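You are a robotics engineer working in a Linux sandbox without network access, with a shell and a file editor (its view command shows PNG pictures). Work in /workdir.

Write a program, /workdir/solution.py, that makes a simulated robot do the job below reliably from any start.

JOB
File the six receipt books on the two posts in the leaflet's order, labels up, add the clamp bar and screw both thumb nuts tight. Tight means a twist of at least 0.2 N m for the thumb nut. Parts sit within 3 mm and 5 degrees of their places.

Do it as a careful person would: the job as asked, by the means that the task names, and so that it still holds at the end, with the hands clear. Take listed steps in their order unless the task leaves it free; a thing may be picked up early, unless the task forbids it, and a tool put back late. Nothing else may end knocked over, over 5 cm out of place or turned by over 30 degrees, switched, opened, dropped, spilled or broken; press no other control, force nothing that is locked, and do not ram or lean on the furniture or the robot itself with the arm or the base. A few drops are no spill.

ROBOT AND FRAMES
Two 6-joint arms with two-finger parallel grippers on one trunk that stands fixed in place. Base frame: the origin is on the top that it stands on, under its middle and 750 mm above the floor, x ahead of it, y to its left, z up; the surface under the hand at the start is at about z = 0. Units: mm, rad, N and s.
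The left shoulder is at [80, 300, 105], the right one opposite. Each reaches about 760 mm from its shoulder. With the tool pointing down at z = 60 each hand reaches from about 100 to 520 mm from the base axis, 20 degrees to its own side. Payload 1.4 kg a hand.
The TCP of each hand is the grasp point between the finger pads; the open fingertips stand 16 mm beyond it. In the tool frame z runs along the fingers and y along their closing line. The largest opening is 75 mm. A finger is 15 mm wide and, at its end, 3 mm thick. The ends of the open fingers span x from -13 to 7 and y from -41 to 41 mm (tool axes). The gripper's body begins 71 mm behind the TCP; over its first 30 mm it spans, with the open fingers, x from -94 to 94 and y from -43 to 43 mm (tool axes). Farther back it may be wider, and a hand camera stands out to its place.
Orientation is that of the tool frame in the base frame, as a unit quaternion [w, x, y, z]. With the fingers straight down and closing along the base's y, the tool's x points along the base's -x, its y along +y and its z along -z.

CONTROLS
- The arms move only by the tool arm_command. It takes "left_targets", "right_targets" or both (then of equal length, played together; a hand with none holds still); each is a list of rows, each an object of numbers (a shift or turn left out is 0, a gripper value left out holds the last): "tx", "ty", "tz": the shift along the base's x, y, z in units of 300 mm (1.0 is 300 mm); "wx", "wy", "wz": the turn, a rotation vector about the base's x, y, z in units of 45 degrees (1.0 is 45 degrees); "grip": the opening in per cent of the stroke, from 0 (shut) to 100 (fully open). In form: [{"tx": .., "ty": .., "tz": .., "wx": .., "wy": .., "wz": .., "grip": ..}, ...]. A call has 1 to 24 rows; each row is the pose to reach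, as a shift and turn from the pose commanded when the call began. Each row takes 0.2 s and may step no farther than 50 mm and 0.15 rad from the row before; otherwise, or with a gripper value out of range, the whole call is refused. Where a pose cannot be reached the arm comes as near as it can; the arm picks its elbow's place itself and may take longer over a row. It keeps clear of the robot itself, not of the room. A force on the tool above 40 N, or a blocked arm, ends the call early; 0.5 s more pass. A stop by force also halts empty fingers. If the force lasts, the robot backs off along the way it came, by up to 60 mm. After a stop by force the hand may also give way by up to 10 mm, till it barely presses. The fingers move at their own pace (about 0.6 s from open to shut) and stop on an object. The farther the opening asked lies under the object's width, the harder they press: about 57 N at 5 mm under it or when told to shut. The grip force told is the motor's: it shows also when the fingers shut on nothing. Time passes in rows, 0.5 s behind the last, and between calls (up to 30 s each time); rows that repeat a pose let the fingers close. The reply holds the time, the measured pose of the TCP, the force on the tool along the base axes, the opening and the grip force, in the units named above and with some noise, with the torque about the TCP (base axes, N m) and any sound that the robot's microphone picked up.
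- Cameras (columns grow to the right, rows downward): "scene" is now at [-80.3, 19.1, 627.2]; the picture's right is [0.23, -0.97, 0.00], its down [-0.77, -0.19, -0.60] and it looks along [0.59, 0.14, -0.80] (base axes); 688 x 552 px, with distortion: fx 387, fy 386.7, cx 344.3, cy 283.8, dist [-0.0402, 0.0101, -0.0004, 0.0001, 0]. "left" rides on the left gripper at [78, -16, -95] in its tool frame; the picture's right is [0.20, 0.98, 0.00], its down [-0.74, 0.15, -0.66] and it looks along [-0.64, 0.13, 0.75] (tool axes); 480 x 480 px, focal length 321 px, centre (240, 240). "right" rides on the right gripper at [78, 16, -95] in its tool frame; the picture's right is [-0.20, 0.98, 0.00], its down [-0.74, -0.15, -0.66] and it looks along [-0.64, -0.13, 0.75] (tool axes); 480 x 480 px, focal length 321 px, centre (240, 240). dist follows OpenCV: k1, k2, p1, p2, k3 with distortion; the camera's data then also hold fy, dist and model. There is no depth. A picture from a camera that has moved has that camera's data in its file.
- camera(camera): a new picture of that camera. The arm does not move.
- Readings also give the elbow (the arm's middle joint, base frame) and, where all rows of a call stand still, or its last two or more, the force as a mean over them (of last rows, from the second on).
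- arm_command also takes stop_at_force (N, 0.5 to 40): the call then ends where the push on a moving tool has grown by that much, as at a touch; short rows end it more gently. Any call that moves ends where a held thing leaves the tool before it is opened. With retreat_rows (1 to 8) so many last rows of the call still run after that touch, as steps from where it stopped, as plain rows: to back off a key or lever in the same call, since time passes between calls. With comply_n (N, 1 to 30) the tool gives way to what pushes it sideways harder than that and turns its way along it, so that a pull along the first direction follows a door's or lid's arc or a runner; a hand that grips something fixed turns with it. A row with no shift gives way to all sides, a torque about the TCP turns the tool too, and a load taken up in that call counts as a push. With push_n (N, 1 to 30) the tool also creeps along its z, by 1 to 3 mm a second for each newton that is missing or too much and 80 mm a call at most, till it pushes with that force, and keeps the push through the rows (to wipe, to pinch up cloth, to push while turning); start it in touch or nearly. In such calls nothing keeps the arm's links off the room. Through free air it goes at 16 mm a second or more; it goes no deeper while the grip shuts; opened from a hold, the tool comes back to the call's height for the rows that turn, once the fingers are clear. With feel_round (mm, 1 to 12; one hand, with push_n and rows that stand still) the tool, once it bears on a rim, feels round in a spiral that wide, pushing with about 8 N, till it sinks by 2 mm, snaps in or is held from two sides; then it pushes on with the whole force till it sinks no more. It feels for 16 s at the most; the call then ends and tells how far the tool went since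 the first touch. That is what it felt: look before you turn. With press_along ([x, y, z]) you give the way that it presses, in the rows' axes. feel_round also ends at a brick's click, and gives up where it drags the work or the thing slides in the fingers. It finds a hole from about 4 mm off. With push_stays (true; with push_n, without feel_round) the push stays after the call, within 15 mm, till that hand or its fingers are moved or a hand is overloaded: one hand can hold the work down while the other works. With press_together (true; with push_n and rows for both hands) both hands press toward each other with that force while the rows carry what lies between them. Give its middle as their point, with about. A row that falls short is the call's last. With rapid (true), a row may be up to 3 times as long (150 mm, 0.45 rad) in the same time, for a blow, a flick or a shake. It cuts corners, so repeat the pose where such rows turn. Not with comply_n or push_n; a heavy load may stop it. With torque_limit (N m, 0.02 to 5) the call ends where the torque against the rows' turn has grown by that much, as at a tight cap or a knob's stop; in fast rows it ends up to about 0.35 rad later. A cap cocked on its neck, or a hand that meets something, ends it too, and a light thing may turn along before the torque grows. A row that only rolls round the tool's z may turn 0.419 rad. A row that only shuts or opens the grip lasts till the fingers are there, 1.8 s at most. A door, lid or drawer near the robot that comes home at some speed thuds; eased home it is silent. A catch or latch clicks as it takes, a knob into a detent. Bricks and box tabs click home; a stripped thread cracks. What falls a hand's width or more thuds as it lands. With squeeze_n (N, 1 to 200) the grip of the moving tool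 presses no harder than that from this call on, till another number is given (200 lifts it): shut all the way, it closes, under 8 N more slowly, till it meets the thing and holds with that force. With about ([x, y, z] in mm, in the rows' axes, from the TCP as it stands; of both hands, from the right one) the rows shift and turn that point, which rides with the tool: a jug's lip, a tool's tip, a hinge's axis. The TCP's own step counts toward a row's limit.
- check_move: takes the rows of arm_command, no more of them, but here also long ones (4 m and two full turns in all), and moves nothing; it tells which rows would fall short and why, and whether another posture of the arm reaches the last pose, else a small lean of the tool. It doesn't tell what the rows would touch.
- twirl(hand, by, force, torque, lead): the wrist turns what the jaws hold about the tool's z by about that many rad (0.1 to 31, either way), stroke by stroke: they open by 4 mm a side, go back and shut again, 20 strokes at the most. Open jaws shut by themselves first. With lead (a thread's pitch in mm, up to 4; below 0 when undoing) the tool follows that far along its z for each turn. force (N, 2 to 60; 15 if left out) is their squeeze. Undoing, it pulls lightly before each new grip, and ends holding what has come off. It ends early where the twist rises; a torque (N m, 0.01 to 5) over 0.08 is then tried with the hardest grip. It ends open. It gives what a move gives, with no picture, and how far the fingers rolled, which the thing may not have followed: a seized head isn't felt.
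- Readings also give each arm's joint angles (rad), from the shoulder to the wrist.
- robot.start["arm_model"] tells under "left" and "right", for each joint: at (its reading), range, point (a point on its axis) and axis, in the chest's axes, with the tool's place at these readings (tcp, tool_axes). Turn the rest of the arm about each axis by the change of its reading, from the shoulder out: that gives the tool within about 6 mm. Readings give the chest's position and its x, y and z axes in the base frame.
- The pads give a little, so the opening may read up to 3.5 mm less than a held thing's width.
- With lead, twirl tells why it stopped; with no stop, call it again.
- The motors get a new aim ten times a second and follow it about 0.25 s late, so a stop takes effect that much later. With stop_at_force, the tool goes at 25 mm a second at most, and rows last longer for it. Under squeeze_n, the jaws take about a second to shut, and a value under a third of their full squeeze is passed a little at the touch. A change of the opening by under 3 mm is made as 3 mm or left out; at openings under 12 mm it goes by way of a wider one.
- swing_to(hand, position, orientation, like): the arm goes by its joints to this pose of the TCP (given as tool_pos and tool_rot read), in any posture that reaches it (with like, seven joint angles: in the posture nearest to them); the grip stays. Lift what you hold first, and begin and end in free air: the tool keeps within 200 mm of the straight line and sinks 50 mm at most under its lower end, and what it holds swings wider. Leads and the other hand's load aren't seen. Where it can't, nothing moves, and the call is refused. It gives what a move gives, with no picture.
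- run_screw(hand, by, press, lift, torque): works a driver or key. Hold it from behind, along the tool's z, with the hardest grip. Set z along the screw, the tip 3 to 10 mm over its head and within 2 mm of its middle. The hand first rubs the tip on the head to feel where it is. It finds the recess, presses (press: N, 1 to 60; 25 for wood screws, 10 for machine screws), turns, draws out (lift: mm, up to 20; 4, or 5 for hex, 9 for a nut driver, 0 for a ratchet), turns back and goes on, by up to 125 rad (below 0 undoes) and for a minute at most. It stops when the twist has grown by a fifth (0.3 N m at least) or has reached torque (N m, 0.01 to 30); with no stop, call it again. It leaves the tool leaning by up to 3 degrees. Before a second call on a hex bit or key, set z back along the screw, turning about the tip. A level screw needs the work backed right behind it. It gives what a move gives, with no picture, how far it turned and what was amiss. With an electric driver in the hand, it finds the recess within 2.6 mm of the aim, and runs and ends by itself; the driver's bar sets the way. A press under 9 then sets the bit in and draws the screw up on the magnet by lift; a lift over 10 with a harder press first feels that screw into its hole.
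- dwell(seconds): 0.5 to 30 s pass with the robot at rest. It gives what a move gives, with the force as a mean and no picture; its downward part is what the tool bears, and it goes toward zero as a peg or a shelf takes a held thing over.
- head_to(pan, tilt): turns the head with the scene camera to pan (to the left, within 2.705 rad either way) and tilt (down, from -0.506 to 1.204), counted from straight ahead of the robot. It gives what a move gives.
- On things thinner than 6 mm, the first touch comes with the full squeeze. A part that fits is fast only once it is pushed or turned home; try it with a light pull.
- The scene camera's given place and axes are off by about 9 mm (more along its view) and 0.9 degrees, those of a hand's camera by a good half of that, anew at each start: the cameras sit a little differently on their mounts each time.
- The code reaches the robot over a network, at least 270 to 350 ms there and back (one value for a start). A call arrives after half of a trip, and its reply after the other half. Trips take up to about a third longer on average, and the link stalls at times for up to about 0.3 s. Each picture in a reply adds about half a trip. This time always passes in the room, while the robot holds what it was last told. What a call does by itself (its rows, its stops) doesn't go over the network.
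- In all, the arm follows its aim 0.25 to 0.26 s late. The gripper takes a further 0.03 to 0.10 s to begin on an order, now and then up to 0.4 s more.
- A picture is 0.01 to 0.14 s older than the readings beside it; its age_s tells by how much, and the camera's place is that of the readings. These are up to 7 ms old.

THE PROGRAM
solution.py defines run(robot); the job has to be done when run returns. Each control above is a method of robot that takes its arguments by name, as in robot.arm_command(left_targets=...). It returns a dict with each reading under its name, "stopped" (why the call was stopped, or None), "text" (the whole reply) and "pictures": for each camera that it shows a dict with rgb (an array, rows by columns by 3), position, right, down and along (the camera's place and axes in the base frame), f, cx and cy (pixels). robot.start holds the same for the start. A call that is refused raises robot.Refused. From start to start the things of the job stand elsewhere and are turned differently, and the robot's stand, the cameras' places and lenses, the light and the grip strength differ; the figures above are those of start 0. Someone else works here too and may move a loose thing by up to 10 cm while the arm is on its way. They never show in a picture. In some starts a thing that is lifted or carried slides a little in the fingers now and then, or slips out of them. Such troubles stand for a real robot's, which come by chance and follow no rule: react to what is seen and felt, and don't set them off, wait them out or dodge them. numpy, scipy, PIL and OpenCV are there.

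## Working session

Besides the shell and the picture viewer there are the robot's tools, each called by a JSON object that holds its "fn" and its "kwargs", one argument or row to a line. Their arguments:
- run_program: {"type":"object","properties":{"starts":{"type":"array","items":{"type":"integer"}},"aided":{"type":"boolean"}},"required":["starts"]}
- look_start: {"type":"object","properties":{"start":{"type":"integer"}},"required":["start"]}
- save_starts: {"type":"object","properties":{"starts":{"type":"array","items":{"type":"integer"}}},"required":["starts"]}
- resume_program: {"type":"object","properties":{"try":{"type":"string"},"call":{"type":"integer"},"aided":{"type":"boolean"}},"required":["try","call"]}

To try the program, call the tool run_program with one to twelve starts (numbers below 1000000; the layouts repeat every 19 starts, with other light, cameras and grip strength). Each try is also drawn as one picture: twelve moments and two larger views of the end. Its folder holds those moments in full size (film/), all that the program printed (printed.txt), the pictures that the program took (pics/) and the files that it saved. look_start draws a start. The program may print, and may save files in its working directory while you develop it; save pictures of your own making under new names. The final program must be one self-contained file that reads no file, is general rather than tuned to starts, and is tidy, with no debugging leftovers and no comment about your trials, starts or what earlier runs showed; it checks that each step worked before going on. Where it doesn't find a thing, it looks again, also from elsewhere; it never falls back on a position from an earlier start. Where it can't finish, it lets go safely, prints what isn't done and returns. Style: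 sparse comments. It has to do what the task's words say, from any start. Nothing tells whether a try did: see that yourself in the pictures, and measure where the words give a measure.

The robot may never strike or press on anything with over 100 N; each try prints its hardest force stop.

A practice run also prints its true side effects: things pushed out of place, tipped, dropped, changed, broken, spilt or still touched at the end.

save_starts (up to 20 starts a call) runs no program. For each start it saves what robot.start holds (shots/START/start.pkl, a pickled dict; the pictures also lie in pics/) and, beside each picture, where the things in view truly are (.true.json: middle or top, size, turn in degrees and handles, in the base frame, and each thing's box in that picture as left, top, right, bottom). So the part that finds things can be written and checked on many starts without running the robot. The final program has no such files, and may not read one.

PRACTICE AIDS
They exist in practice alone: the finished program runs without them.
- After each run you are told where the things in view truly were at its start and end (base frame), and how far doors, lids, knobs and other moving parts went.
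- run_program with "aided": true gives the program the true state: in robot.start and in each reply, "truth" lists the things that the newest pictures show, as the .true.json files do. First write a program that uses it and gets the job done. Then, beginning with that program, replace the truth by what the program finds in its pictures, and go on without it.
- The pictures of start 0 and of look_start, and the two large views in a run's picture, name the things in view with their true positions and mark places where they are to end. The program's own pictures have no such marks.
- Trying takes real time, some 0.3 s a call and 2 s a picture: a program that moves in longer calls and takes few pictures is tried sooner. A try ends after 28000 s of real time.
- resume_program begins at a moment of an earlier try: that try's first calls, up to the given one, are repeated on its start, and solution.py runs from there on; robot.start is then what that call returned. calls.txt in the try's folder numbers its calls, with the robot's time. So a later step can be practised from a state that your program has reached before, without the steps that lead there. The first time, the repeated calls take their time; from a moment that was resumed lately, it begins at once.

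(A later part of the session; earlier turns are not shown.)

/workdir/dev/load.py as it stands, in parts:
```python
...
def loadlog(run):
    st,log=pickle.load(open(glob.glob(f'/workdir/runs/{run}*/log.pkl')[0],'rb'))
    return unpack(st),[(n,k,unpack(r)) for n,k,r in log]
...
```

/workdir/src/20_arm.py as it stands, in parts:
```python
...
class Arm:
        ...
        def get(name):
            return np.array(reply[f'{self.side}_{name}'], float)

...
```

```bash
cd /workdir; cat src/70_plan.py; cat dev/rec.py dev/full.py dev/build.sh dev/views.py dev/load.py dev/geofit.py dev/truth.py
```

```text
HOVER = 65.0
SPREAD = 16.0
Plan = namedtuple('Plan', 'cost arm grasp')


class Planner(Desk):
    """Chooses arms, grasps and spots."""

    def strain(self, arm, *poses):
        """What it costs an arm to take these poses; infinite where it can't."""
        cost = 0
        for T in poses:
            q = arm.solve(T, 0.05)
            if q is None:
                return np.inf
            cost = max(cost, 12 * max(0, 0.3 - arm.room(q)) + 3 * arm.cramped(q))
        return cost

    def pick_cost(self, arm, part, T, grasp, points):
        frame = part.grasp_frame(T)
        tool = frame @ grasp.tool
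        cost = self.strain(arm, tool, tool @ pose(-Z * 30))
        if cost == np.inf:
            return cost
        room = self.clearance(tool, grasp.width + SPREAD, points, floor=apply(frame, part.lowest(frame))[2] - 1)
        return cost + max(0, 2.5 - room) * 4 if room > 0.5 else np.inf

    def seat_cost(self, arm, tool, seat, base):
        """The cost of filing a part, with the tool given in the part's frame."""
        tool = base @ seat @ tool
        return self.strain(arm, tool, raised(tool, POST_TOP + 8 - seat[2, 3]))

    def filings(self, part, base):
        """The plans by which an upright part can be filed, wherever it is taken from."""
        plans, costs = [], {}
        for arm, grasp in itertools.product(self.arms, part.grasps(np.eye(4))):
            if not grasp.fits:
                continue
            if isinstance(part, Nut):
                key = arm, round(grasp.tool[2, 2], 2), grasp.tool[2, 0] > 0
                if key not in costs:
                    costs[key] = self.stroke(arm, grasp.tool, part, base, rad(45))[0]
                cost = costs[key]
            else:
                cost = min(self.seat_cost(arm, grasp.tool, seat, base) for seat in part.seats)
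            plans.append(Plan(cost + grasp.cost, arm, grasp))
        return sorted((plan for plan in plans if plan.cost < np.inf), key=lambda plan: plan.cost)

    def stroke(self, arm, tool, nut, base, wanted):
        """Cost, first pose of the nut and angle of the best clockwise stroke with the tool so placed on the nut."""
        count, seat = 24, base @ nut.seats[0]
        step, points = 2 * np.pi / count, apply(base, self.bar.cloud() + self.bar.seats[0][:3, 3])
        seats = [seat @ turn(-Z * step * i) for i in range(count)]
        costs = [self.strain(arm, raised(S @ tool, 20), S @ tool)
                 + max(0, 1 - self.clearance(S @ tool, NUT_OPENING, points)) for S in seats] * 2
        options = [(max(costs[i:i + n + 1]) + 4 * (wanted / step / n - 1), i, n)
                   for i in range(count) for n in range(3, round(wanted / step) + 1)]
        cost, i, n = min(options)
        return cost, seats[i], n * step

    def turning(self, nut, base):
        """Cost, arm, tool pose on the nut, the nut's first pose and the angle of the best strokes to screw it with."""
        options = []
        for arm, pitch in itertools.product(self.arms, (0, 15, 25, 35)):
            tool = nut.grasp(0, pitch).tool
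            cost, start, angle = self.stroke(arm, tool, nut, base, rad(165))
            options.append((cost + pitch / 12, arm, tool, start, angle))
        return min(options, key=lambda option: option[0])

    def direct(self, part, T, filings, leeway=np.inf):
        """The plans that take the part from T straight to the posts."""
        if tilt_of(part.grasp_frame(T)) > part.UPRIGHT:
            return []
        points, plans = self.obstacles(part), []
        for plan in filings:
            if not plans or plan.cost < min(other.cost for other in plans) + leeway:
                cost = self.pick_cost(plan.arm, part, T, plan.grasp, points)
                if cost < np.inf:
                    plans.append(Plan(plan.cost + cost, plan.arm, plan.grasp))
        return sorted(plans, key=lambda plan: plan.cost)

    def allowed(self, arm, tool):
        """Whether the hand can go down to a pose, with a margin toward the arm's foot."""
        tool = pose(7 * unit(np.r_[arm.foot - tool[:2, 3], 0])) @ tool
        path = [arm.reach(tool @ pose(-Z * back)) for back in (HOVER, 30, 0)]
        return all(q is not None for q in path) and self.permits(arm, path)

    def first_allowed(self, part, plans, count):
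        frame = part.grasp_frame(self.places[part])
        return list(itertools.islice((plan for plan in plans[:90] if self.allowed(plan.arm, frame @ plan.grasp.tool)),
                                     count))

    def laid_down(self, H, part, xy, yaw):
        """The tool pose that sets a part held at H as upright as may be on the desk at xy."""
        lean = unit(np.cross(Z, H[:3, 2])) * (np.pi - tilt_of(H))
        tool = downward([0, 0, 0], yaw) @ turn(np.clip(lean, -STEEPEST, STEEPEST))
        tool = pose(np.r_[xy, 0] - apply(tool @ H, part.middle)) @ tool
        return raised(tool, -apply(tool @ H, part.lowest(tool @ H))[2])

    def spot_for(self, arm, part, H, filings):
        """Cost and tool pose of the best place to lay a held part so that it can be taken anew and filed."""
        bare, points = self.bare_desk(), self.obstacles(part)
        feet = [arm.foot, filings[0].arm.foot] if filings else [arm.foot]
        spots = np.array(list(itertools.product(range(140, 460, 20), range(-440, 441, 20), [0])), float)
        spots = spots[bare(spots) > 30, :2]
        order = np.argsort(np.max([abs(norm(spots - foot, axis=1) - 300) for foot in feet], 0)
                           + np.maximum(0, 210 - norm(spots, axis=1)))
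        options = []
        for xy in spots[order[:80]]:
            for yaw in rad(np.arange(0, 360, 30)):
                tool = self.laid_down(H, part, xy, yaw)
                T = levelled(tool @ H, part.middle)
                T = raised(T, -T[2, 3])
                if bare(apply(T, part.cloud())).min() < 18:
                    continue
                cost = self.strain(arm, tool, raised(tool, 40))
                if cost < np.inf and self.clearance(tool, OPEN, points, {part: H}, floor=-50) > 10:
                    after = self.direct(part, T, filings[:40], 0)
                    options.append((cost + (after[0].cost if after else 50), tool))
            if sum(cost < 50 for cost, _ in options) >= 4 or len(options) > 30:
                break
        options.sort(key=lambda option: option[0])
        return next((option for option in options[:8] if self.allowed(arm, option[1])), (np.inf, None))

    def relays(self, part, filings):
        """The plans that lay the part down elsewhere first."""
        T, points = self.places[part], self.obstacles(part)
        plans = []
        for arm in self.arms:
            picks = [(self.pick_cost(arm, part, T, grasp, points) + grasp.cost, grasp) for grasp in part.grasps(T)]
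            picks = [Plan(cost, arm, grasp) for cost, grasp in sorted(picks, key=lambda pick: pick[0]) if cost < np.inf]
            for plan in self.first_allowed(part, picks, 2):
                cost = self.spot_for(arm, part, plan.grasp.held, filings)[0]
                plans.append(Plan(plan.cost + cost, arm, plan.grasp))
        return sorted((plan for plan in plans if plan.cost < np.inf), key=lambda plan: plan.cost)

    def plan(self, part):
        """The best plan, and whether it files the part at once."""
        filings = self.filings(part, self.places[self.base])
        if not filings:
            raise Failed('the posts are out of reach')
        for plan in self.first_allowed(part, self.direct(part, self.places[part], filings), 1):
            return plan, True
        self.survey()
        for plan in self.relays(part, filings):
            return plan, False
        self.examined.discard(part)
        raise Failed('no hand can take it')


import pickle, time, traceback
np.set_printoptions(linewidth=200, suppress=True, precision=2)
deg = np.degrees
def show(T): return f'({T[0,3]:.1f},{T[1,3]:.1f},{T[2,3]:.1f}) yaw {deg(yaw_of(T)):.1f} up {deg(T[:2,2])}'
def g6(x): return np.r_[x[:3], deg(x[3:])].round(1)
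class Rec:
    def __init__(s, robot):
        s._r = robot; s.start = robot.start; s.Refused = robot.Refused; s.log = []; s.base_count = 0; s.now = 0.0; _LOG['robot'] = s
    def __getattr__(s, name):
        f = getattr(s._r, name)
        def call(**kw):
            rep = f(**kw); s.log.append((name, kw, rep)); s.now = rep.get('time', s.now) or s.now
            return rep
        return call
    def save(s):
        def pack(r):
            r = dict(r); r['pictures'] = {c: {**p, 'rgb': cv2.imencode('.png', p['rgb'], [16, 1])[1]} for c, p in r.get('pictures', {}).items()}
            return r
        pickle.dump((pack(s.start), [(n, k, pack(r)) for n, k, r in s.log]), open('log.pkl', 'wb'))
def checkpoint(job, tag=''):
    n = len(job.robot.log) + getattr(job.robot, 'base_count', 0)
    arms = [{k: getattr(a, k) for k in ('offsets', 'shift', 'mount', 'given_mount', 'cast', 'camera_shifts', 'home', 'points', 'axes', 'tool', 'foot', 'limits')} for a in job.arms]
    for a, d in zip(job.arms, arms): d['held'] = {p.name: H for p, H in a.held.items()}
    st = dict(arms=arms, places={p.name: T for p, T in job.places.items()}, filed=[p.name for p in job.base.filed], examined=[p.name for p in job.examined],
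              rest={k: getattr(job, k) for k in ('head_error', 'far_edge', 'sides', 'spots_seen')}, last_seen={p.name: P for p, P in job.last_seen.items()}, start={k: v for k, v in job.robot.start.items() if k != 'truth'}, n=n)
    pickle.dump(st, open(f'state_{n}.pkl', 'wb')); log('CHECKPOINT', n, tag)
def restore(cls, robot, path):
    st = pickle.load(open(path, 'rb')); live = robot.start
    robot.start = st['start']; robot.base_count = st['n']
    job = cls(robot); names = {p.name: p for p in [job.base] + job.parts}
    for a, d in zip(job.arms, st['arms']):
        a.__dict__.update(d); a.held = {names[k]: H for k, H in d['held'].items()}
    job.places = {names[k]: T for k, T in st['places'].items()}; job.base.filed = [names[k] for k in st['filed']]
    job.examined = {names[k] for k in st['examined']}; job.__dict__.update(st['rest']); job.overview = True
    job.last_seen = {names[k]: P for k, P in st.get('last_seen', {}).items()}
    rep = robot.dwell(seconds=0.5)
    for a in job.arms: a.note(rep)
    return job
_LOG = {'f': None, 'robot': None}
def log(*a):
    r = _LOG['robot']
    head = f'{len(r.log) + r.base_count:4d} {r.now:6.1f}' if r is not None else ''
    if _LOG['f'] is None: _LOG['f'] = open('debug.txt', 'w') if r is not None else __import__('sys').stdout
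    print(head, *a, file=_LOG['f'], flush=True)
def true_nut(job, arm, start):
    r = job.robot.camera(camera=arm.side)
    t = [t for t in r.get('truth', []) if t['name'] == 'thumb nut' and norm(np.array(t['centre'][:2]) - start[:2, 3]) < 15]
    return (t[0]['yaw'], t[0]['centre'][2]) if t else None
PROBE_FROM = 8
def probe(job, arm, start, tool, reached):
    if len(job.base.filed) < PROBE_FROM: return
    log('      PROBE before', true_nut(job, arm, start))
    arm.grip(NUT_OPENING)
    if reached > 0.05: arm.rows(job.arc(arm, start, tool, reached, 0, 0.14))
    arm.settle(start @ tool, 0.7, 2); arm.grip(0, squeeze_n=HARDEST)
    log('      PROBE gripped', true_nut(job, arm, start), arm.reply[f'{arm.side}_ft_torque'], arm.opening)
    for k in range(5):
        rows = job.arc(arm, start, tool, rad(6 * k), rad(6 * k + 6), 0.03)
        arm.rows(rows + rows[-1:] * 3)
        log('      PROBE', 6 * k + 6, round(deg(wrap(yaw_of(start) - yaw_of(arm.pose @ inv(tool)))), 1), true_nut(job, arm, start), arm.reply[f'{arm.side}_ft_torque'])
_run = run
def _wrap():
    fit, prepare = Job.fit, Job.prepare
    def fit2(self, part):
        fit(self, part); checkpoint(self, part.name)
    def prepare2(self):
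        prepare(self); checkpoint(self, 'calibrated')
        for a in self.arms: log('calib', a.side, deg(a.offsets), a.shift, g6(gap(a.given_mount, a.mount)))
        for p, T in self.places.items(): log('place', p.name, show(T), p in self.examined)
    Job.fit, Job.prepare = fit2, prepare2
_wrap()
def run(robot):
    robot = Rec(robot)
    try:
        _run(robot)
        log('END')
    except Exception:
        log(traceback.format_exc()); print(traceback.format_exc()[-300:])
    finally:
        robot.save()
#!/bin/bash
# usage: build.sh exp.py
cd /workdir; cat src/*.py dev/rec.py $1 > solution.py; python3 -c "import solution"
exec(open('/workdir/dev/load.py').read()); exec(open('/workdir/dev/geofit.py').read())
exec(open('/workdir/dev/rec.py').read())
class R0:
    def __init__(s,st): s.start=st; s.start0=st
    def dwell(s,seconds): return s.start0
    def camera(s,camera): return s.next
def views(run,state,first=0):
    st,log=loadlog(run); rb=R0(st)
    job=restore(Job,rb,glob.glob(f'/workdir/runs/{run}*/{state}')[0] if not state.startswith('/') else state)
    V=[]
    for a in job.arms: a.held={}
    for i,(n,k,r) in enumerate(log):
        if n=='camera' and k['camera']!='scene':
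            rb.next=r; a=job.arms[k['camera']=='right']; v=job.look(a); v.tool=a.pose; v.i=i; v.truth=r.get('truth',[]); v.side=a.side; v.opening=a.opening
            if i>=first: V.append(v)
        elif 'left_tool_pos' in r:
            for a in job.arms: a.note(r)
    return job,V
def crop(v,P,r=60,S=4,gain=1.2):
    u,w=np.clip(v.project(np.array(P,float)),0,479).astype(int)
    im=np.clip(v.image*gain,0,255).astype(np.uint8)[...,::-1]
    return cv2.resize(cv2.copyMakeBorder(im,r,r,r,r,0)[w:w+2*r,u:u+2*r],None,fx=S,fy=S,interpolation=cv2.INTER_CUBIC)
import glob,pickle,json,re,time
for _f in sorted(glob.glob('/workdir/src/*.py')): exec(compile(open(_f).read(),_f,'exec'))
np.set_printoptions(linewidth=200,suppress=True,precision=2)
deg=np.degrees
def unpack(r):
    for p in r.get('pictures',{}).values():
        if p['rgb'].ndim<3: p['rgb']=cv2.imdecode(p['rgb'],1)
    return r
def loadlog(run):
    st,log=pickle.load(open(glob.glob(f'/workdir/runs/{run}*/log.pkl')[0],'rb'))
    return unpack(st),[(n,k,unpack(r)) for n,k,r in log]
class Fake:
    def __init__(s,st): s.start=st
    def camera(s,camera): return s.next
def replay(run):
    """yields (call number, arm, picture) with arm state updated"""
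    st,log=loadlog(run);rb=Fake(st);arms={h:Arm(rb,h) for h in('left','right')};out=[]
    for i,(n,k,r) in enumerate(log):
        if n=='camera':
            c=k['camera']
            if c=='scene': out.append((i,c,None,None,r['pictures'][c]))
            else:
                rb.next=r;p=arms[c].look();out.append((i,c,arms[c].q.copy(),arms[c].opening,p))
        elif 'left_tool_pos' in r:
            for a in arms.values():a.note(r)
    return arms,out
def draw(view,part,T,im=None,S=2,col=(0,255,0)):
    if im is None:
        im=cv2.resize(np.clip(view.image,0,255).astype(np.uint8)[...,::-1],None,fx=S,fy=S,interpolation=cv2.INTER_CUBIC)
    E=outline_in(view,part,T);uv=view.project(apply(T,E[:,:3]));ok=view.visible(uv)
    for (u,v),o in zip(uv,ok): cv2.circle(im,(int(((u+.5)*S-.5)*8),int(((v+.5)*S-.5)*8)),8,col if o else (0,0,255),-1,cv2.LINE_AA,3)
    return im
def show(T): return f'({T[0,3]:.1f},{T[1,3]:.1f},{T[2,3]:.1f}) yaw {deg(yaw_of(T)):.1f} up {deg(T[:2,2])}'
def tile(ims,cols,name='/workdir/pics/a.png'):
    H=max(i.shape[0] for i in ims);W=max(i.shape[1] for i in ims)
    ims=[cv2.copyMakeBorder(i,0,H-i.shape[0],0,W-i.shape[1],0) for i in ims]
    while len(ims)%cols: ims.append(ims[0]*0)
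    cv2.imwrite(name,np.vstack([np.hstack(ims[i:i+cols]) for i in range(0,len(ims),cols)]))
def g6(x): return np.r_[x[:3], deg(x[3:])].round(1)
class End(Exception): pass
class Play:
    """plays a log back in order, skipping calls that are not asked for"""
    class Refused(Exception): pass
    def __init__(s,run): s.start,s.log=loadlog(run);s.i=0
    def __getattr__(s,name):
        def call(**kw):
            if s.i>=len(s.log): raise End()
            n,k,r=s.log[s.i]
            if n!=name:
                if name=='check_move': return {'text':''}
                if n=='check_move': s.i+=1;return call(**kw)
                if name=='arm_command': return next(r for n,k,r in s.log[s.i-1::-1] if 'left_tool_pos' in r)
                s.i+=1;return call(**kw)
            s.i+=1;return r
        return call
def log(*a):
    if VERBOSE: print(*a)
VERBOSE=True
def geofit(mk,g,obs,reach=3,iters=6,level=None):
    """obs: list of (views,T). mk(g)->part"""
    g=np.array(g,float);n=len(g)
    for it in range(iters):
        b=mk(g);F=[(T,[(v,)+find_edges(v,b,T,reach) for v in vs]) for vs,T in obs];g0=g.copy()
        def res(x):
            b=mk(x[:n]);r=[]
            for k,(T,fs) in enumerate(F):
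                T1=moved(T,x[n+6*k:n+6+6*k])
                for v,E,e,nn,w in fs:
                    E1=b.outline(apply(inv(T),v.eye))
                    j=np.argmin(norm(E[:,None,:3]-E1[None,:,:3],axis=2)+5*norm(E[:,None,3:9]-E1[None,:,3:9],axis=2),1)
                    P=E1[j,:3]+E1[j,3:6]*((E[:,:3]-E1[j,:3])*E1[j,3:6]).sum(1)[:,None]
                    r.append(((v.project(apply(T1,P))-e)*nn).sum(1)*np.sqrt(w))
            r.append((x[:n]-g0)*.3);r.append(x[n:]*.01)
            return np.concatenate(r)
        s=least_squares(res,np.r_[g,np.zeros(6*len(F))],loss='cauchy',f_scale=.5,x_scale='jac',max_nfev=8,diff_step=None);g=s.x[:n]
        obs=[(vs,moved(T,s.x[n+6*k:n+6+6*k])) for k,(vs,T) in enumerate(obs)];print(g,np.median(abs(s.fun)))
    return g,obs
def zoom(v,part,T,r=60,S=4):
    im=draw(v,part,T,S=S);u,w=((v.project(T[:3,3])+.5)*S).astype(int);R=r*S
    return cv2.copyMakeBorder(im,R,R,R,R,0)[max(w,0):max(w,0)+2*R,max(u,0):max(u,0)+2*R]
import json,glob
def things(s):
    out={}
    for c in('scene','left','right'):
        for t in json.load(open(f'/workdir/shots/{s}/pics/000_{c}.true.json'))['things']:
            k=t['name']
            if k=='thumb nut':
                k='nut1' if 'nut1' not in out or out['nut1']['centre']==t['centre'] else 'nut2'
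            out[k]=t
    return out
```

```bash
cd /workdir; ls runs | tail -15; sed -n '/^ 36[0-9] /,$p' runs/025_start199/debug.txt | cut -c1-230 | head -90
```

```text
022_start131
023_start114
024_start28
025_start190
025_start191
025_start192
025_start193
025_start194
025_start196
025_start197
025_start199
025_start201
025_start205
025_start206
025_start207
 361  835.8       stroke 0 164.3 [ 0.4 -0.7  1. ] [ 6.  -5.   3.9] [0.07, 0.36, 0.12] 24.1 50.2 None
 363  845.6       stroke 0 164.3 [ 0.6 -0.9  0.2] [-5.8  3.3  0.9] [0.02, -0.15, 0.11] 22.7 50.1 None
 365  855.5       stroke 0 164.1 [ 0.6 -1.   1.2] [ 6.1 -3.5  3.2] [-0.02, 0.16, 0.11] 23.8 50.1 None
 367  865.4       stroke 0 164.4 [ 0.5 -0.4 -0.1] [ 5.1 -4.3  3.3] [0.17, 0.16, 0.1] 23.8 50.3 None
 369  875.5       stroke 0 164.1 [ 1.  -0.3  1. ] [ 5.6 -5.7  3.7] [0.12, 0.28, 0.07] 22.7 50.2 None
 371  885.4       stroke 0 164.1 [0.6 0.3 0.3] [ 5.2 -2.1  2.4] [-0.12, 0.17, 0.11] 24.1 50.3 None
 373  895.3       stroke 0 164.3 [ 0.4  0.1 -0.1] [ 2.9 -2.3  1.8] [0.05, -0.13, 0.09] 23.8 49.3 None
 375  906.1       stroke 0 164.4 [ 0.4  0.2 -0.1] [ 5.6 -3.9  3.3] [0.05, 0.12, 0.09] 22.7 49.3 None
 381  925.8       stroke 0 160.5 [-5.5  1.8  1.3] [ 1.7  0.  -0.1] [0.11, -0.45, 0.12] 22.7 50.1 None
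 386  940.1 FAILED first thumb nut the fingers missed it
 396  957.2    examine base [265.31 174.21   9.26] 
        0.57 (257.4,196.6,3.6) yaw 114.2 up [-3.99  2.6 ] 
        0.55 (254.2,201.2,-5.4) yaw -64.6 up [ 7.24 -2.53] 
        0.37 (330.5,155.1,4.2) yaw -155.1 up [ 1.57 -0.43] 
        0.37 (331.1,154.5,3.7) yaw -155.1 up [ 1.24 -0.76]
 400  967.0    examine first thumb nut [254.56 158.63  97.49] 
        0.86 (271.5,134.7,93.8) yaw -7.8 up [0.37 0.4 ] 
        0.86 (271.6,132.6,92.5) yaw 29.9 up [-0.76  0.37] 
        0.46 (279.3,131.8,95.4) yaw -93.1 up [-40.67  10.25] 
        0.45 (277.8,138.9,96.0) yaw -52.1 up [-34.8  -18.83]
 400  967.0 first thumb nut (271.5,134.7,93.8) yaw -7.8 up [0.37 0.4 ] left 1.2 [-2.61  0.95 22.76] [ 0.16 -0.06 -0.98] direct
 402  972.5    refit first thumb nut 0.6 69 [-1.  -0.2 -0.3 -0.8  0.4  0. ]
 402  972.5 FAILED first thumb nut it is not where it was
 410  988.3    examine first thumb nut [254.56 158.63  97.49] 
        0.87 (271.2,134.0,93.5) yaw 7.0 up [0.57 0.61] 
        0.87 (271.2,134.0,93.6) yaw -3.6 up [0.62 0.65] 
        0.86 (271.2,134.0,93.6) yaw 7.8 up [0.63 0.6 ] 
        0.86 (271.2,134.0,93.5) yaw -2.5 up [0.62 0.65]
 410  988.3 first thumb nut (271.2,134.0,93.5) yaw 7.0 up [0.57 0.61] left 1.2 [-2.13  1.79 22.76] [ 0.13 -0.11 -0.98] direct
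 412  993.8    refit first thumb nut 0.64 69 [-1.5  0.4  0.7 -0.1  0.4  0. ]
 414  995.5    refit first thumb nut 0.62 68 [ 0.6 -0.6  0.3 -0.2  0.5  0. ]
 418 1005.8    at grasp [-0.9 -0.7 -0.7  0.1  0.1 -0.1]
 419 1007.1    opening 22.7 49.8
 421 1008.7    hold 0.82 36 [-2.5 -0.   3.   1.5 -5.4 -0.1] 22.3 50.1
 421 1008.7    shift [-11.68 -16.24  -0.08]
 422 1011.7 FAILED first thumb nut stopped in row 2 (left hand): the held thing left the tool; the commanded pose is now the measured one
 431 1028.5    examine base [254.29 165.77  11.35] 
        0.63 (248.4,193.3,-4.4) yaw -73.2 up [-0.05 -0.2 ] 
        0.49 (247.8,195.1,0.8) yaw 106.7 up [-4.22  0.01] 
        0.40 (250.2,191.9,-2.1) yaw -74.1 up [-6.85  1.79] 
        0.36 (213.3,151.7,0.1) yaw 106.0 up [1.05 0.33]
 435 1038.5    examine first thumb nut [250.14 235.3   87.76] 
        0.73 (251.9,126.8,94.1) yaw -16.9 up [1.51 0.97] 
        0.72 (251.9,126.8,94.1) yaw -17.7 up [1.39 0.96] 
        0.45 (263.2,122.7,91.3) yaw -120.7 up [-35.25  20.2 ] 
        0.38 (251.4,129.1,104.5) yaw 82.3 up [ 39.9  -11.33]
 435 1038.5 first thumb nut (251.9,126.8,94.1) yaw -16.9 up [1.51 0.97] left 1.5 [-2.61  0.95 22.76] [ 0.16 -0.06 -0.98] direct
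 437 1043.6    refit first thumb nut 0.61 69 [ 1.1 -1.  -0.4  0.2 -0.5  0. ]
 439 1045.4    refit first thumb nut 0.7 69 [ 1.  -1.4 -0.4 -0.7 -0.3  0. ]
 443 1055.6    at grasp [-0.2  0.1 -1.   0.2  0.3  0.1]
 444 1056.9    opening 22.7 50.3
 446 1058.7    hold 0.8 38 [-1.5 -0.3  2.   2.5 -5.6 -0.3] 22.7 50.2
 446 1058.7    shift [ 9.74 -2.28  0.  ]
 447 1062.3 FAILED first thumb nut stopped in row 6 (left hand): the held thing left the tool; the commanded pose is now the measured one
 456 1078.4    examine base [272.76 133.48   9.25] 
        0.65 (263.0,156.5,-3.9) yaw -61.3 up [0.06 0.73] 
        0.65 (258.6,163.9,-2.1) yaw -61.4 up [-0.86  0.79] 
        0.64 (265.2,154.8,-4.0) yaw -62.6 up [-7.36  2.42] 
        0.58 (264.2,152.1,2.5) yaw 118.1 up [-4.38  1.11]
 463 1089.5    examine first thumb nut [256.19 199.44  87.54] 
        0.49 (282.9,90.0,91.3) yaw -12.6 up [0.36 0.3 ] 
        0.39 (227.3,213.9,102.2) yaw 16.2 up [ 22.02 -38.8 ] 
        0.36 (285.2,85.6,78.0) yaw 137.8 up [33.92 21.37] 
        0.28 (294.3,73.3,91.0) yaw -113.9 up [-51.59  22.82]
 469 1107.4    examine first thumb nut [309.45  78.85  92.43] 
        0.46 (330.6,96.1,11.1) yaw -48.2 up [-44.47 -23.01] 
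        0.44 (287.6,97.7,98.1) yaw -45.0 up [-31.65 -20.86] 
        0.43 (287.7,97.7,98.4) yaw -43.4 up [-32.57 -20.44] 
        0.41 (317.1,84.5,75.8) yaw 31.3 up [ 24.47 -46.35]
 475 1125.6    examine first thumb nut [368.97  92.04  10.74]
 481 1142.8    examine first thumb nut [311.22  78.57  89.14] 
        0.78 (282.5,93.2,94.4) yaw -12.7 up [0.59 0.89] 
        0.40 (288.5,95.2,98.6) yaw -65.0 up [-37.25 -10.54] 
        0.38 (288.3,54.1,18.9) yaw -170.8 up [-2.39 40.8 ] 
        0.38 (285.7,87.0,97.7) yaw -157.7 up [-18.38  36.45]
 481 1142.8 first thumb nut (282.5,93.2,94.4) yaw -12.7 up [0.59 0.89] left 1.3 [-2.61  0.95 22.76] [ 0.16 -0.06 -0.98] direct
 483 1147.9    refit first thumb nut 0.6 69 [-2.   0.9  0.5  0.4 -0.3  0. ]
 485 1149.8    refit first thumb nut 0.65 69 [ 0.9 -0.9 -0.6 -0.5  0.6 -0. ]
 489 1159.6    at grasp [-0.3  0.3 -0.2  0.2  0.1 -0.2]
 490 1160.8    opening 22.7 49.9
 492 1162.4    hold 0.85 37 [-2.  -0.2  1.   1.7 -4.6 -0.3] 22.7 49.9
 492 1162.4    shift [ 8.55 -5.19  0.06]
 493 1165.6 FAILED first thumb nut stopped in row 7 (left hand): the held thing left the tool; the commanded pose is now the measured one
 502 1182.0    examine base [296.14 102.15   8.71] 
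        0.57 (287.2,114.1,6.2) yaw 126.9 up [-4.68  3.3 ] 
        0.56 (277.1,128.2,4.7) yaw -52.5 up [-4.55 -0.73] 
        0.56 (277.8,128.3,-2.9) yaw -52.4 up [-1.42  0.59] 
        0.53 (278.1,127.4,-0.5) yaw -52.7 up [-2.61  1.67]
 506 1191.2    examine first thumb nut [292.49  79.15 101.11] 
        0.75 (311.1,63.3,93.9) yaw -13.2 up [0.01 0.51] 
```

```bash
cd /workdir; grep -h -A8 "PROBE before" runs/025_start19[0-7]/debug.txt runs/025_start207/debug.txt | cut -c1-160 | head -120
```

```text
 453 1112.7       PROBE before (-167.0, 99.0)
 458 1120.2       PROBE gripped (-168.0, 99.0) [-0.13, -0.11, 0.02] 23.2
 460 1122.9       PROBE 6 3.1 (-171.0, 99.0) [0.12, 0.32, 0.35]
 462 1125.6       PROBE 12 9.1 (-177.0, 99.0) [0.21, 0.32, 0.3]
 464 1128.4       PROBE 18 15.0 (177.0, 99.0) [0.29, 0.35, 0.33]
 466 1131.1       PROBE 24 20.8 (172.0, 99.0) [0.23, 0.33, 0.3]
 468 1133.8       PROBE 30 26.8 (166.0, 99.0) [0.23, 0.28, 0.33]
 471 1137.1    base June book 1.0 83 [-1.1  1.  -0.   0.3  0.2 -0. ] [0.12 0.14 0.16]
 471 1137.1    posts 0.0 0 [0. 0. 0. 0. 0. 0.]
--
 487 1169.4       PROBE before (120.0, 99.0)
 493 1180.3       PROBE gripped (120.0, 99.0) [0.18, 0.1, 0.0] 24.1
 495 1183.1       PROBE 6 3.7 (120.0, 99.0) [0.09, 0.07, 0.25]
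 497 1185.8       PROBE 12 10.9 (120.0, 99.0) [-0.13, -0.08, 0.11]
 499 1188.5       PROBE 18 17.1 (120.0, 99.0) [-0.12, -0.04, 0.0]
 501 1191.2       PROBE 24 20.5 (120.0, 99.0) [-0.17, -0.04, 0.5]
 503 1194.0       PROBE 30 23.7 (120.0, 99.0) [-0.14, 0.01, 0.85]
 506 1197.3    base June book 0.79 101 [-2.4 -0.   2.8 -0.7  1.2 -0. ] [0.19 0.27 0.33]
 506 1197.3    posts 0.0 0 [0. 0. 0. 0. 0. 0.]
--
 500 1330.1       PROBE before (-106.0, 99.0)
 506 1341.5       PROBE gripped (-106.0, 99.0) [0.16, 0.01, 0.02] 23.9
 508 1344.5       PROBE 6 5.3 (-106.0, 99.0) [-0.01, -0.08, 0.12]
 510 1347.4       PROBE 12 9.9 (-108.0, 99.0) [0.07, 0.26, 0.36]
 512 1350.3       PROBE 18 15.9 (-112.0, 99.0) [0.22, 0.39, 0.37]
 514 1353.3       PROBE 24 22.6 (-117.0, 99.0) [-0.02, 0.16, 0.15]
 516 1356.2       PROBE 30 29.0 (-122.0, 99.0) [0.11, 0.04, 0.16]
 519 1359.8    base June book 1.0 68 [ 0.7 -0.6  2.8  0.3  0.7 -0.7] [1.64 0.21 1.94]
 519 1359.8    posts 0.0 0 [0. 0. 0. 0. 0. 0.]
--
 534 1391.1       PROBE before (-133.0, 99.0)
 539 1399.1       PROBE gripped (-133.0, 99.0) [0.03, 0.01, -0.01] 24.2
 541 1402.0       PROBE 6 4.4 (-133.0, 99.0) [0.09, 0.11, 0.18]
 543 1404.8       PROBE 12 11.0 (-133.0, 99.0) [0.21, 0.2, 0.07]
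 545 1407.7       PROBE 18 17.2 (-133.0, 99.0) [-0.08, -0.17, 0.06]
 547 1410.6       PROBE 24 20.2 (-133.0, 99.0) [-0.06, -0.02, 0.51]
 549 1413.5       PROBE 30 24.2 (-133.0, 99.0) [-0.22, 0.02, 0.81]
 552 1417.2    base June book 0.78 170 [-1.9 -2.4  0.7  0.1  1.  -0.4] [0.28 0.15 0.37]
 552 1417.2    posts 0.0 0 [0. 0. 0. 0. 0. 0.]
--
 526 1384.3       PROBE before (48.0, 99.0)
 531 1393.0       PROBE gripped (48.0, 99.0) [-0.03, 0.3, -0.06] 22.8
 533 1395.9       PROBE 6 3.6 (48.0, 99.0) [0.08, 0.21, 0.29]
 535 1398.7       PROBE 12 9.5 (43.0, 99.0) [0.04, 0.12, 0.31]
 537 1401.5       PROBE 18 15.0 (38.0, 99.0) [0.22, 0.18, 0.32]
 539 1404.3       PROBE 24 20.7 (33.0, 99.0) [0.1, 0.16, 0.42]
 541 1407.1       PROBE 30 26.6 (27.0, 99.0) [0.28, 0.27, 0.38]
 544 1410.6    base June book 1.0 150 [-0.9 -2.2  1.   0.4  0.9 -0.2] [0.1  0.17 0.28]
 544 1410.6    posts 0.0 0 [0. 0. 0. 0. 0. 0.]
--
 559 1444.5       PROBE before (-28.0, 99.0)
 565 1455.3       PROBE gripped (-27.0, 99.0) [0.03, 0.12, -0.08] 23.0
 567 1458.3       PROBE 6 4.1 (-28.0, 99.0) [0.01, -0.07, 0.25]
 569 1461.2       PROBE 12 7.5 (-28.0, 99.0) [0.19, 0.07, 0.73]
 571 1463.9       PROBE 18 14.2 (-28.0, 99.0) [0.21, 0.09, 0.6]
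 573 1466.8       PROBE 24 21.0 (-28.0, 99.0) [-0.03, -0.03, 0.44]
 575 1469.7       PROBE 30 27.8 (-28.0, 99.0) [-0.04, 0.01, 0.33]
 578 1473.2    base June book 1.0 121 [-0.4 -1.2  1.1 -0.2  0.4 -0.3] [0.78 0.2  0.52]
 578 1473.2    posts 0.0 0 [0. 0. 0. 0. 0. 0.]
--
 469 1293.5       PROBE before (-7.0, 99.0)
 475 1304.4       PROBE gripped (-6.0, 99.0) [-0.05, -0.05, -0.04] 23.4
 477 1307.3       PROBE 6 5.2 (-6.0, 99.0) [-0.04, 0.04, 0.07]
 479 1310.2       PROBE 12 10.0 (-9.0, 99.0) [0.03, 0.04, 0.3]
 481 1313.1       PROBE 18 15.8 (-14.0, 99.0) [0.01, 0.11, 0.33]
 483 1316.0       PROBE 24 21.3 (-20.0, 99.0) [-0.02, 0.11, 0.31]
 485 1319.0       PROBE 30 27.6 (-26.0, 99.0) [0.02, 0.13, 0.31]
 488 1322.5    base June book 0.92 115 [-0.   0.2  0.8 -0.   0.4 -0.2] [0.1  0.31 0.33]
 488 1322.5    posts 0.0 0 [0. 0. 0. 0. 0. 0.]
--
 504 1358.6       PROBE before (87.0, 99.0)
 510 1369.3       PROBE gripped (87.0, 99.0) [0.1, 0.0, -0.06] 23.0
 512 1372.2       PROBE 6 3.8 (87.0, 99.0) [-0.02, 0.12, 0.26]
 514 1375.0       PROBE 12 7.4 (87.0, 99.0) [-0.04, 0.35, 0.69]
 516 1377.9       PROBE 18 14.2 (87.0, 99.0) [-0.09, 0.35, 0.57]
 518 1380.7       PROBE 24 20.4 (87.0, 99.0) [-0.03, 0.11, 0.52]
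 520 1383.5       PROBE 30 27.3 (87.0, 99.0) [0.0, 0.28, 0.34]
 523 1387.0    base June book 1.0 72 [ 1.2  4.8 -3.7  0.3 -0.4 -0.5] [0.43 1.92 2.45]
 523 1387.0    posts 0.0 0 [0. 0. 0. 0. 0. 0.]
--
 479 1234.6       PROBE before (104.0, 99.0)
 485 1245.3       PROBE gripped (104.0, 99.0) [0.14, 0.11, -0.01] 24.3
 487 1248.1       PROBE 6 5.4 (103.0, 99.0) [0.16, 0.05, 0.11]
 489 1251.0       PROBE 12 11.7 (103.0, 99.0) [-0.01, -0.05, 0.04]
 491 1253.8       PROBE 18 17.9 (104.0, 99.0) [0.25, 0.08, 0.02]
 493 1256.6       PROBE 24 22.1 (102.0, 99.0) [-0.06, -0.04, 0.26]
 495 1259.4       PROBE 30 28.2 (96.0, 99.0) [0.0, -0.03, 0.3]
 498 1262.8    base June book 0.89 112 [-0.3 -0.3  2.2 -0.6  0.2  0.1] [0.4  0.09 0.36]
 498 1262.8    posts 0.0 0 [0. 0. 0. 0. 0. 0.]
--
 516 1306.4       PROBE before (167.0, 99.0)
 521 1316.2       PROBE gripped (167.0, 99.0) [0.03, -0.06, 0.04] 24.0
 523 1318.9       PROBE 6 3.7 (167.0, 99.0) [0.05, 0.29, 0.46]
 525 1321.6       PROBE 12 10.3 (167.0, 99.0) [-0.01, -0.11, 0.17]
 527 1324.3       PROBE 18 17.1 (167.0, 99.0) [0.01, 0.31, 0.18]
 529 1327.2       PROBE 24 23.7 (167.0, 99.0) [0.03, 0.12, -0.04]
 531 1329.9       PROBE 30 29.1 (168.0, 99.0) [0.01, 0.01, 0.03]
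 534 1333.3    base June book 1.0 47 [-1.4 -1.1  0.9 -0.   0.2 -0.3] [4.66 2.95 2.55]
 534 1333.3    posts 0.0 0 [0. 0. 0. 0. 0. 0.]
--
 485 1262.3       PROBE before (-138.0, 99.0)
 491 1272.9       PROBE gripped (-138.0, 99.0) [-0.05, -0.15, 0.0] 23.8
 493 1275.5       PROBE 6 5.1 (-138.0, 99.0) [0.04, 0.2, 0.02]
 495 1278.2       PROBE 12 11.4 (-138.0, 99.0) [0.06, 0.23, 0.06]
 497 1280.9       PROBE 18 15.6 (-140.0, 99.0) [0.06, 0.26, 0.22]
 499 1283.6       PROBE 24 21.4 (-146.0, 99.0) [0.16, 0.31, 0.27]
 501 1286.3       PROBE 30 27.1 (-151.0, 99.0) [0.24, 0.28, 0.32]
 504 1289.6    base June book 1.0 134 [ 1.3 -2.7  0.9 -0.5  0.2 -0.6] [0.19 0.35 0.68]
 504 1289.6    posts 0.0 0 [0. 0. 0. 0. 0. 0.]
--
 520 1323.6       PROBE before (-70.0, 99.0)
 526 1334.1       PROBE gripped (-70.0, 99.0) [-0.03, 0.07, -0.03] 23.0
 528 1336.8       PROBE 6 4.5 (-70.0, 99.0) [0.02, -0.02, 0.17]
 530 1339.5       PROBE 12 7.8 (-70.0, 99.0) [0.21, 0.06, 0.72]
 532 1342.2       PROBE 18 13.2 (-70.0, 99.0) [-0.03, 0.0, 0.77]
 534 1344.9       PROBE 24 20.0 (-70.0, 99.0) [0.15, 0.16, 0.62]
 536 1347.6       PROBE 30 26.7 (-70.0, 99.0) [0.3, 0.2, 0.49]
 539 1350.9    base June book 1.0 89 [ 1.6 -0.6 -0.3 -0.3 -0.2 -0.2] [0.38 0.15 0.29]
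 539 1350.9    posts 0.0 0 [0. 0. 0. 0. 0. 0.]
```

```bash
cd /workdir; cat > /tmp/tr.py <<'E'
exec(open('/workdir/dev/load.py').read())
import sys
run,a,b=sys.argv[1],int(sys.argv[2]),int(sys.argv[3])
names=sys.argv[4].split(',')
st,L=loadlog(run)
for i in range(a,min(b,len(L))):
    n,k,r=L[i]
    side='left' if 'left_targets' in k else 'right' if 'right_targets' in k else None
    T=[(t['name'][:9],np.round(t['centre']).astype(int).tolist(),t.get('yaw')) for t in r.get('truth',[]) if any(x in t['name'] for x in names)]
    extra={x:v for x,v in k.items() if 'targets' not in x}
    print(i+1,n[:6],side and len(k[side+'_targets']),extra,side and (r[side+'_ft_torque'],r[side+'_wrist_force'],r[side+'_opening']),T,(r.get('stopped') or '')[:50])
E
python3 /tmp/tr.py 025_start199 345 388 base,nut | cut -c1-330; sed -n '/^ 34[0-9] /,/^ 361 /p' runs/025_start199/debug.txt | cut -c1-200 | tail -22
```

```text
346 arm_co 12 {} ([0.06, -0.05, 0.1], [-3.2, 0.1, -1.4], 24.1) [('post file', [318, 107, 51], -3.0), ('thumb nut', [445, -275, 8], 33.0), ('thumb nut', [278, 123, 104], 9.0)] 
347 arm_co 1 {} ([0.02, 0.0, 0.05], [-2.0, 0.1, -1.0], 38.2) [('post file', [318, 107, 51], -3.0), ('thumb nut', [445, -275, 8], 33.0), ('thumb nut', [278, 123, 104], 9.0)] 
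348 arm_co 2 {} ([0.01, -0.05, 0.03], [-2.5, 0.1, -2.2], 38.2) [('post file', [318, 107, 51], -3.0), ('thumb nut', [445, -275, 8], 33.0), ('thumb nut', [278, 123, 104], 9.0)] 
349 camera None {'camera': 'left'} None [('post file', [318, 107, 51], -3.0), ('thumb nut', [445, -275, 8], 33.0), ('thumb nut', [278, 123, 104], 9.0)] 
350 arm_co 24 {} ([-0.04, -0.11, -0.09], [-2.6, 3.9, -3.7], 43.9) [('post file', [318, 107, 51], -3.0), ('thumb nut', [445, -275, 8], 33.0), ('thumb nut', [278, 123, 104], 9.0)] 
351 arm_co 1 {} ([-0.07, 0.0, -0.07], [-2.1, 1.6, -2.5], 43.9) [('post file', [318, 107, 51], -3.0), ('thumb nut', [445, -275, 8], 33.0), ('thumb nut', [278, 123, 104], 9.0)] 
352 camera None {'camera': 'left'} None [('post file', [318, 107, 51], -3.0), ('thumb nut', [445, -275, 8], 33.0), ('thumb nut', [278, 123, 104], 9.0)] 
353 arm_co 1 {} ([0.0, 0.02, 0.01], [0.8, -0.9, 1.0], 36.0) [('post file', [318, 107, 51], -3.0), ('thumb nut', [445, -275, 8], 33.0), ('thumb nut', [278, 123, 104], 9.0)] 
354 arm_co 3 {} ([-0.01, 0.07, 0.01], [0.9, -1.7, 1.0], 33.1) [('post file', [318, 107, 51], -3.0), ('thumb nut', [445, -275, 8], 33.0), ('thumb nut', [278, 123, 104], 9.0)] 
355 arm_co 1 {} ([0.0, 0.02, 0.05], [2.0, -1.1, 0.5], 33.1) [('post file', [318, 107, 51], -3.0), ('thumb nut', [445, -275, 8], 33.0), ('thumb nut', [278, 123, 104], 9.0)] 
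356 arm_co 12 {} ([-0.01, 0.04, 0.0], [-0.8, 1.3, 1.2], 33.1) [('post file', [318, 107, 51], -3.0), ('thumb nut', [445, -275, 8], 33.0), ('thumb nut', [278, 123, 104], 9.0)] 
357 arm_co 12 {} ([-0.02, -0.04, 0.0], [-1.7, 0.4, -0.8], 33.1) [('post file', [318, 107, 51], -3.0), ('thumb nut', [445, -275, 8], 33.0), ('thumb nut', [278, 123, 104], 9.0)] 
358 arm_co 1 {'squeeze_n': 200.0} ([-0.11, -0.09, 0.0], [-1.8, 0.7, 0.3], 22.7) [('post file', [318, 107, 51], -3.0), ('thumb nut', [445, -275, 8], 33.0), ('thumb nut', [278, 123, 104], 6.0)] 
359 arm_co 22 {'torque_limit': 0.25} ([0.12, -0.12, 0.06], [1.3, -3.0, 1.8], 22.7) [('post file', [318, 107, 51], -3.0), ('thumb nut', [445, -275, 8], 33.0), ('thumb nut', [278, 123, 103], -159.0)] 
360 arm_co 15 {'rapid': True} ([0.1, 0.01, -0.13], [4.8, -0.9, 1.6], 24.1) [('post file', [318, 107, 51], -3.0), ('thumb nut', [445, -275, 8], 33.0), ('thumb nut', [278, 123, 103], -158.0)] 
361 arm_co 22 {'torque_limit': 0.25} ([0.07, 0.36, 0.12], [6.0, -5.0, 3.9], 24.1) [('post file', [318, 107, 51], -3.0), ('thumb nut', [445, -275, 8], 33.0), ('thumb nut', [278, 123, 103], 39.0)] 
362 arm_co 15 {'rapid': True} ([-0.04, -0.06, -0.01], [1.6, -1.0, 0.5], 23.8) [('post file', [318, 107, 51], -3.0), ('thumb nut', [445, -275, 8], 33.0), ('thumb nut', [278, 123, 103], 39.0)] 
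363 arm_co 22 {'torque_limit': 0.25} ([0.02, -0.15, 0.11], [-5.8, 3.3, 0.9], 22.7) [('post file', [318, 107, 51], -3.0), ('thumb nut', [445, -275, 8], 33.0), ('thumb nut', [278, 123, 103], -116.0)] 
364 arm_co 15 {'rapid': True} ([0.04, 0.02, -0.01], [0.6, -0.6, 0.8], 24.1) [('post file', [318, 107, 51], -3.0), ('thumb nut', [445, -275, 8], 33.0), ('thumb nut', [278, 123, 103], -116.0)] 
365 arm_co 22 {'torque_limit': 0.25} ([-0.02, 0.16, 0.11], [6.1, -3.5, 3.2], 23.8) [('post file', [318, 107, 51], -3.0), ('thumb nut', [445, -275, 8], 33.0), ('thumb nut', [278, 123, 102], 80.0)] 
366 arm_co 15 {'rapid': True} ([0.06, -0.02, 0.01], [0.4, -1.4, -0.2], 24.1) [('post file', [318, 107, 51], -3.0), ('thumb nut', [445, -275, 8], 33.0), ('thumb nut', [278, 123, 102], 79.0)] 
367 arm_co 22 {'torque_limit': 0.25} ([0.17, 0.16, 0.1], [5.1, -4.3, 3.3], 23.8) [('post file', [318, 107, 51], -3.0), ('thumb nut', [445, -275, 8], 33.0), ('thumb nut', [278, 123, 102], -82.0)] 
368 arm_co 15 {'rapid': True} ([0.09, 0.17, -0.07], [1.1, -0.7, 1.5], 22.7) [('post file', [318, 107, 51], -3.0), ('thumb nut', [445, -275, 8], 33.0), ('thumb nut', [278, 123, 102], -85.0)] 
369 arm_co 22 {'torque_limit': 0.25} ([0.12, 0.28, 0.07], [5.6, -5.7, 3.7], 22.7) [('post file', [318, 107, 51], -3.0), ('thumb nut', [445, -275, 8], 33.0), ('thumb nut', [278, 123, 102], 111.0)] 
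370 arm_co 15 {'rapid': True} ([0.21, 0.32, -0.04], [1.3, -1.9, 1.9], 24.1) [('post file', [318, 107, 51], -3.0), ('thumb nut', [445, -275, 8], 33.0), ('thumb nut', [278, 123, 102], 111.0)] 
371 arm_co 22 {'torque_limit': 0.25} ([-0.12, 0.17, 0.11], [5.2, -2.1, 2.4], 24.1) [('post file', [318, 107, 51], -3.0), ('thumb nut', [445, -275, 8], 33.0), ('thumb nut', [278, 123, 101], -53.0)] 
372 arm_co 15 {'rapid': True} ([0.08, 0.39, -0.07], [1.8, -0.9, 1.2], 23.8) [('post file', [318, 107, 51], -3.0), ('thumb nut', [445, -275, 8], 33.0), ('thumb nut', [278, 123, 101], -53.0)] 
373 arm_co 22 {'torque_limit': 0.25} ([0.05, -0.13, 0.09], [2.9, -2.3, 1.8], 23.8) [('post file', [318, 107, 51], -3.0), ('thumb nut', [445, -275, 8], 33.0), ('thumb nut', [278, 123, 101], 146.0)] 
374 arm_co 15 {'rapid': True} ([0.22, 0.23, -0.03], [2.0, -2.4, 1.1], 23.4) [('post file', [318, 107, 51], -3.0), ('thumb nut', [445, -275, 8], 33.0), ('thumb nut', [278, 123, 101], 146.0)] 
375 arm_co 22 {'torque_limit': 0.25} ([0.05, 0.12, 0.09], [5.6, -3.9, 3.3], 22.7) [('post file', [318, 107, 51], -3.0), ('thumb nut', [445, -275, 8], 33.0), ('thumb nut', [278, 123, 100], -23.0)] 
376 arm_co 15 {'rapid': True} ([0.16, -0.23, -0.31], [0.3, 2.1, 3.4], 22.7) [('post file', [265, 175, 51], 115.0), ('thumb nut', [445, -275, 8], 33.0), ('thumb nut', [269, 133, 100], 96.0)] 
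377 arm_co 1 {} ([0.27, -0.07, -0.36], [-0.8, 2.7, 2.5], 31.7) [('post file', [265, 175, 51], 115.0), ('thumb nut', [445, -275, 8], 33.0), ('thumb nut', [269, 133, 100], 96.0)] 
378 arm_co 13 {} ([0.44, 0.08, -0.5], [-0.1, 3.5, 2.6], 31.7) [('post file', [265, 175, 51], 115.0), ('thumb nut', [445, -275, 8], 33.0), ('thumb nut', [269, 133, 101], 96.0)] 
379 arm_co 12 {} ([0.42, 0.0, -0.48], [-0.7, 5.9, 6.9], 32.0) [('post file', [265, 175, 51], 115.0), ('thumb nut', [445, -275, 8], 33.0), ('thumb nut', [269, 133, 101], 96.0)] 
380 arm_co 1 {'squeeze_n': 200.0} ([0.04, -0.53, -0.26], [-1.6, 7.0, 6.1], 22.7) [('post file', [265, 175, 51], 115.0), ('thumb nut', [445, -275, 8], 33.0), ('thumb nut', [269, 133, 100], 97.0)] 
381 arm_co 22 {'torque_limit': 0.25} ([0.11, -0.45, 0.12], [1.7, 0.0, -0.1], 22.7) [('post file', [266, 175, 52], 115.0), ('thumb nut', [445, -275, 8], 33.0), ('thumb nut', [272, 134, 102], -65.0)] 
382 arm_co 15 {'rapid': True} ([0.0, -0.02, -0.05], [1.1, -0.5, -0.2], 0.0) [('post file', [265, 175, 51], 115.0), ('thumb nut', [445, -275, 8], 33.0), ('thumb nut', [269, 133, 100], -67.0)] 
383 arm_co 1 {} ([-0.04, -0.04, 0.0], [1.2, -0.4, 1.4], 32.0) [('post file', [265, 175, 51], 115.0), ('thumb nut', [445, -275, 8], 33.0), ('thumb nut', [269, 133, 100], -71.0)] 
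384 arm_co 14 {} ([-0.15, -0.01, 0.01], [1.4, -3.0, 0.2], 31.7) [('post file', [265, 175, 51], 115.0), ('thumb nut', [445, -275, 8], 33.0), ('thumb nut', [269, 133, 100], -71.0)] 
385 arm_co 13 {} ([-0.16, -0.06, 0.06], [0.4, -4.5, 2.6], 31.7) [('post file', [265, 175, 51], 115.0), ('thumb nut', [445, -275, 8], 33.0), ('thumb nut', [269, 133, 100], -71.0)] 
386 arm_co 1 {'squeeze_n': 200.0} ([-0.13, 0.01, 0.03], [1.3, -3.7, 4.0], 0.0) [('post file', [265, 175, 51], 115.0), ('thumb nut', [445, -275, 8], 33.0), ('thumb nut', [269, 133, 100], -51.0)] 
387 dwell None {'seconds': 0.5} None [('post file', [265, 175, 51], 115.0), ('thumb nut', [445, -275, 8], 33.0), ('thumb nut', [269, 133, 100], -51.0)] 
388 arm_co 1 {} ([-0.13, 0.02, 0.0], [0.1, -3.5, 1.7], 13.7) [('post file', [265, 175, 51], 115.0), ('thumb nut', [445, -275, 8], 33.0), ('thumb nut', [269, 133, 100], -52.0)] 
 341  777.6       peck [2. 0.] [2.17 0.08] [-0.02] [-0.5 -0.8 -0.1] [-1.6  1.4  4.2]
 342  783.1       peck [-1.  -0.5] [-1.    0.11] [-2.76] [-0.2 -0.5 -0.1] [-0.6  1.2  4. ]
 343  788.5       peck [-0.5 -1. ] [ 0.09 -1.64] [0.14] [-0.4 -0.8 -0.1] [-0.9  0.5  5.3]
 344  794.0       peck [-2.  -0.5] [-1.    0.62] [-6.41] [ 0.1 -0.4  0.1] [ 0.  -1.   1.9]
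 345  794.0    hold 0.77 45 [ 0.3 -0.1 -0.3  0.3  0.7 -0.2] 24.1 50.1
 345  794.0    base June book 0.9 105 [-0.4  1.3  0.5 -0.5  0.3  0.1] [0.39 0.3  0.3 ]
 345  794.0    posts 0.17 2 [-0.1 -0.3  0.   0.  -0.  -0.1]
 345  794.0       sunk [-0.44  0.36 -6.22]
 346  798.1    nut turned (-40.3,14.6,96.8) yaw -44.6 up [ 0.05 -0.29] [-3.2  0.1 -1.4]
 349  800.6    seated 0.92 [-1.2 -0.8  4.5  0.1 -0.1 -0. ]
 349  800.6 screw first thumb nut 2.545755141776069 left [ 0.  0. -1.] 165.0
 352  808.3    base June book 1.0 137 [-1.5  2.6 -0.2  0.2  0.5  0.2] [0.07 0.14 0.22]
 352  808.3    posts 0.83 11 [ 0.7 -0.2  0.1  0.   0.  -0.1]
 352  808.3    nut seen 0.93 [-0.6 -0.4  3.7 -0.4 -0.8 -0. ]
 359  826.1       stroke 0 164.4 [ 0.8 -2.3  0.2] [ 1.3 -3.   1.8] [0.12, -0.12, 0.06] 22.7 49.8 None
 361  835.8       stroke 0 164.3 [ 0.4 -0.7  1. ] [ 6.  -5.   3.9] [0.07, 0.36, 0.12] 24.1 50.2 None
```

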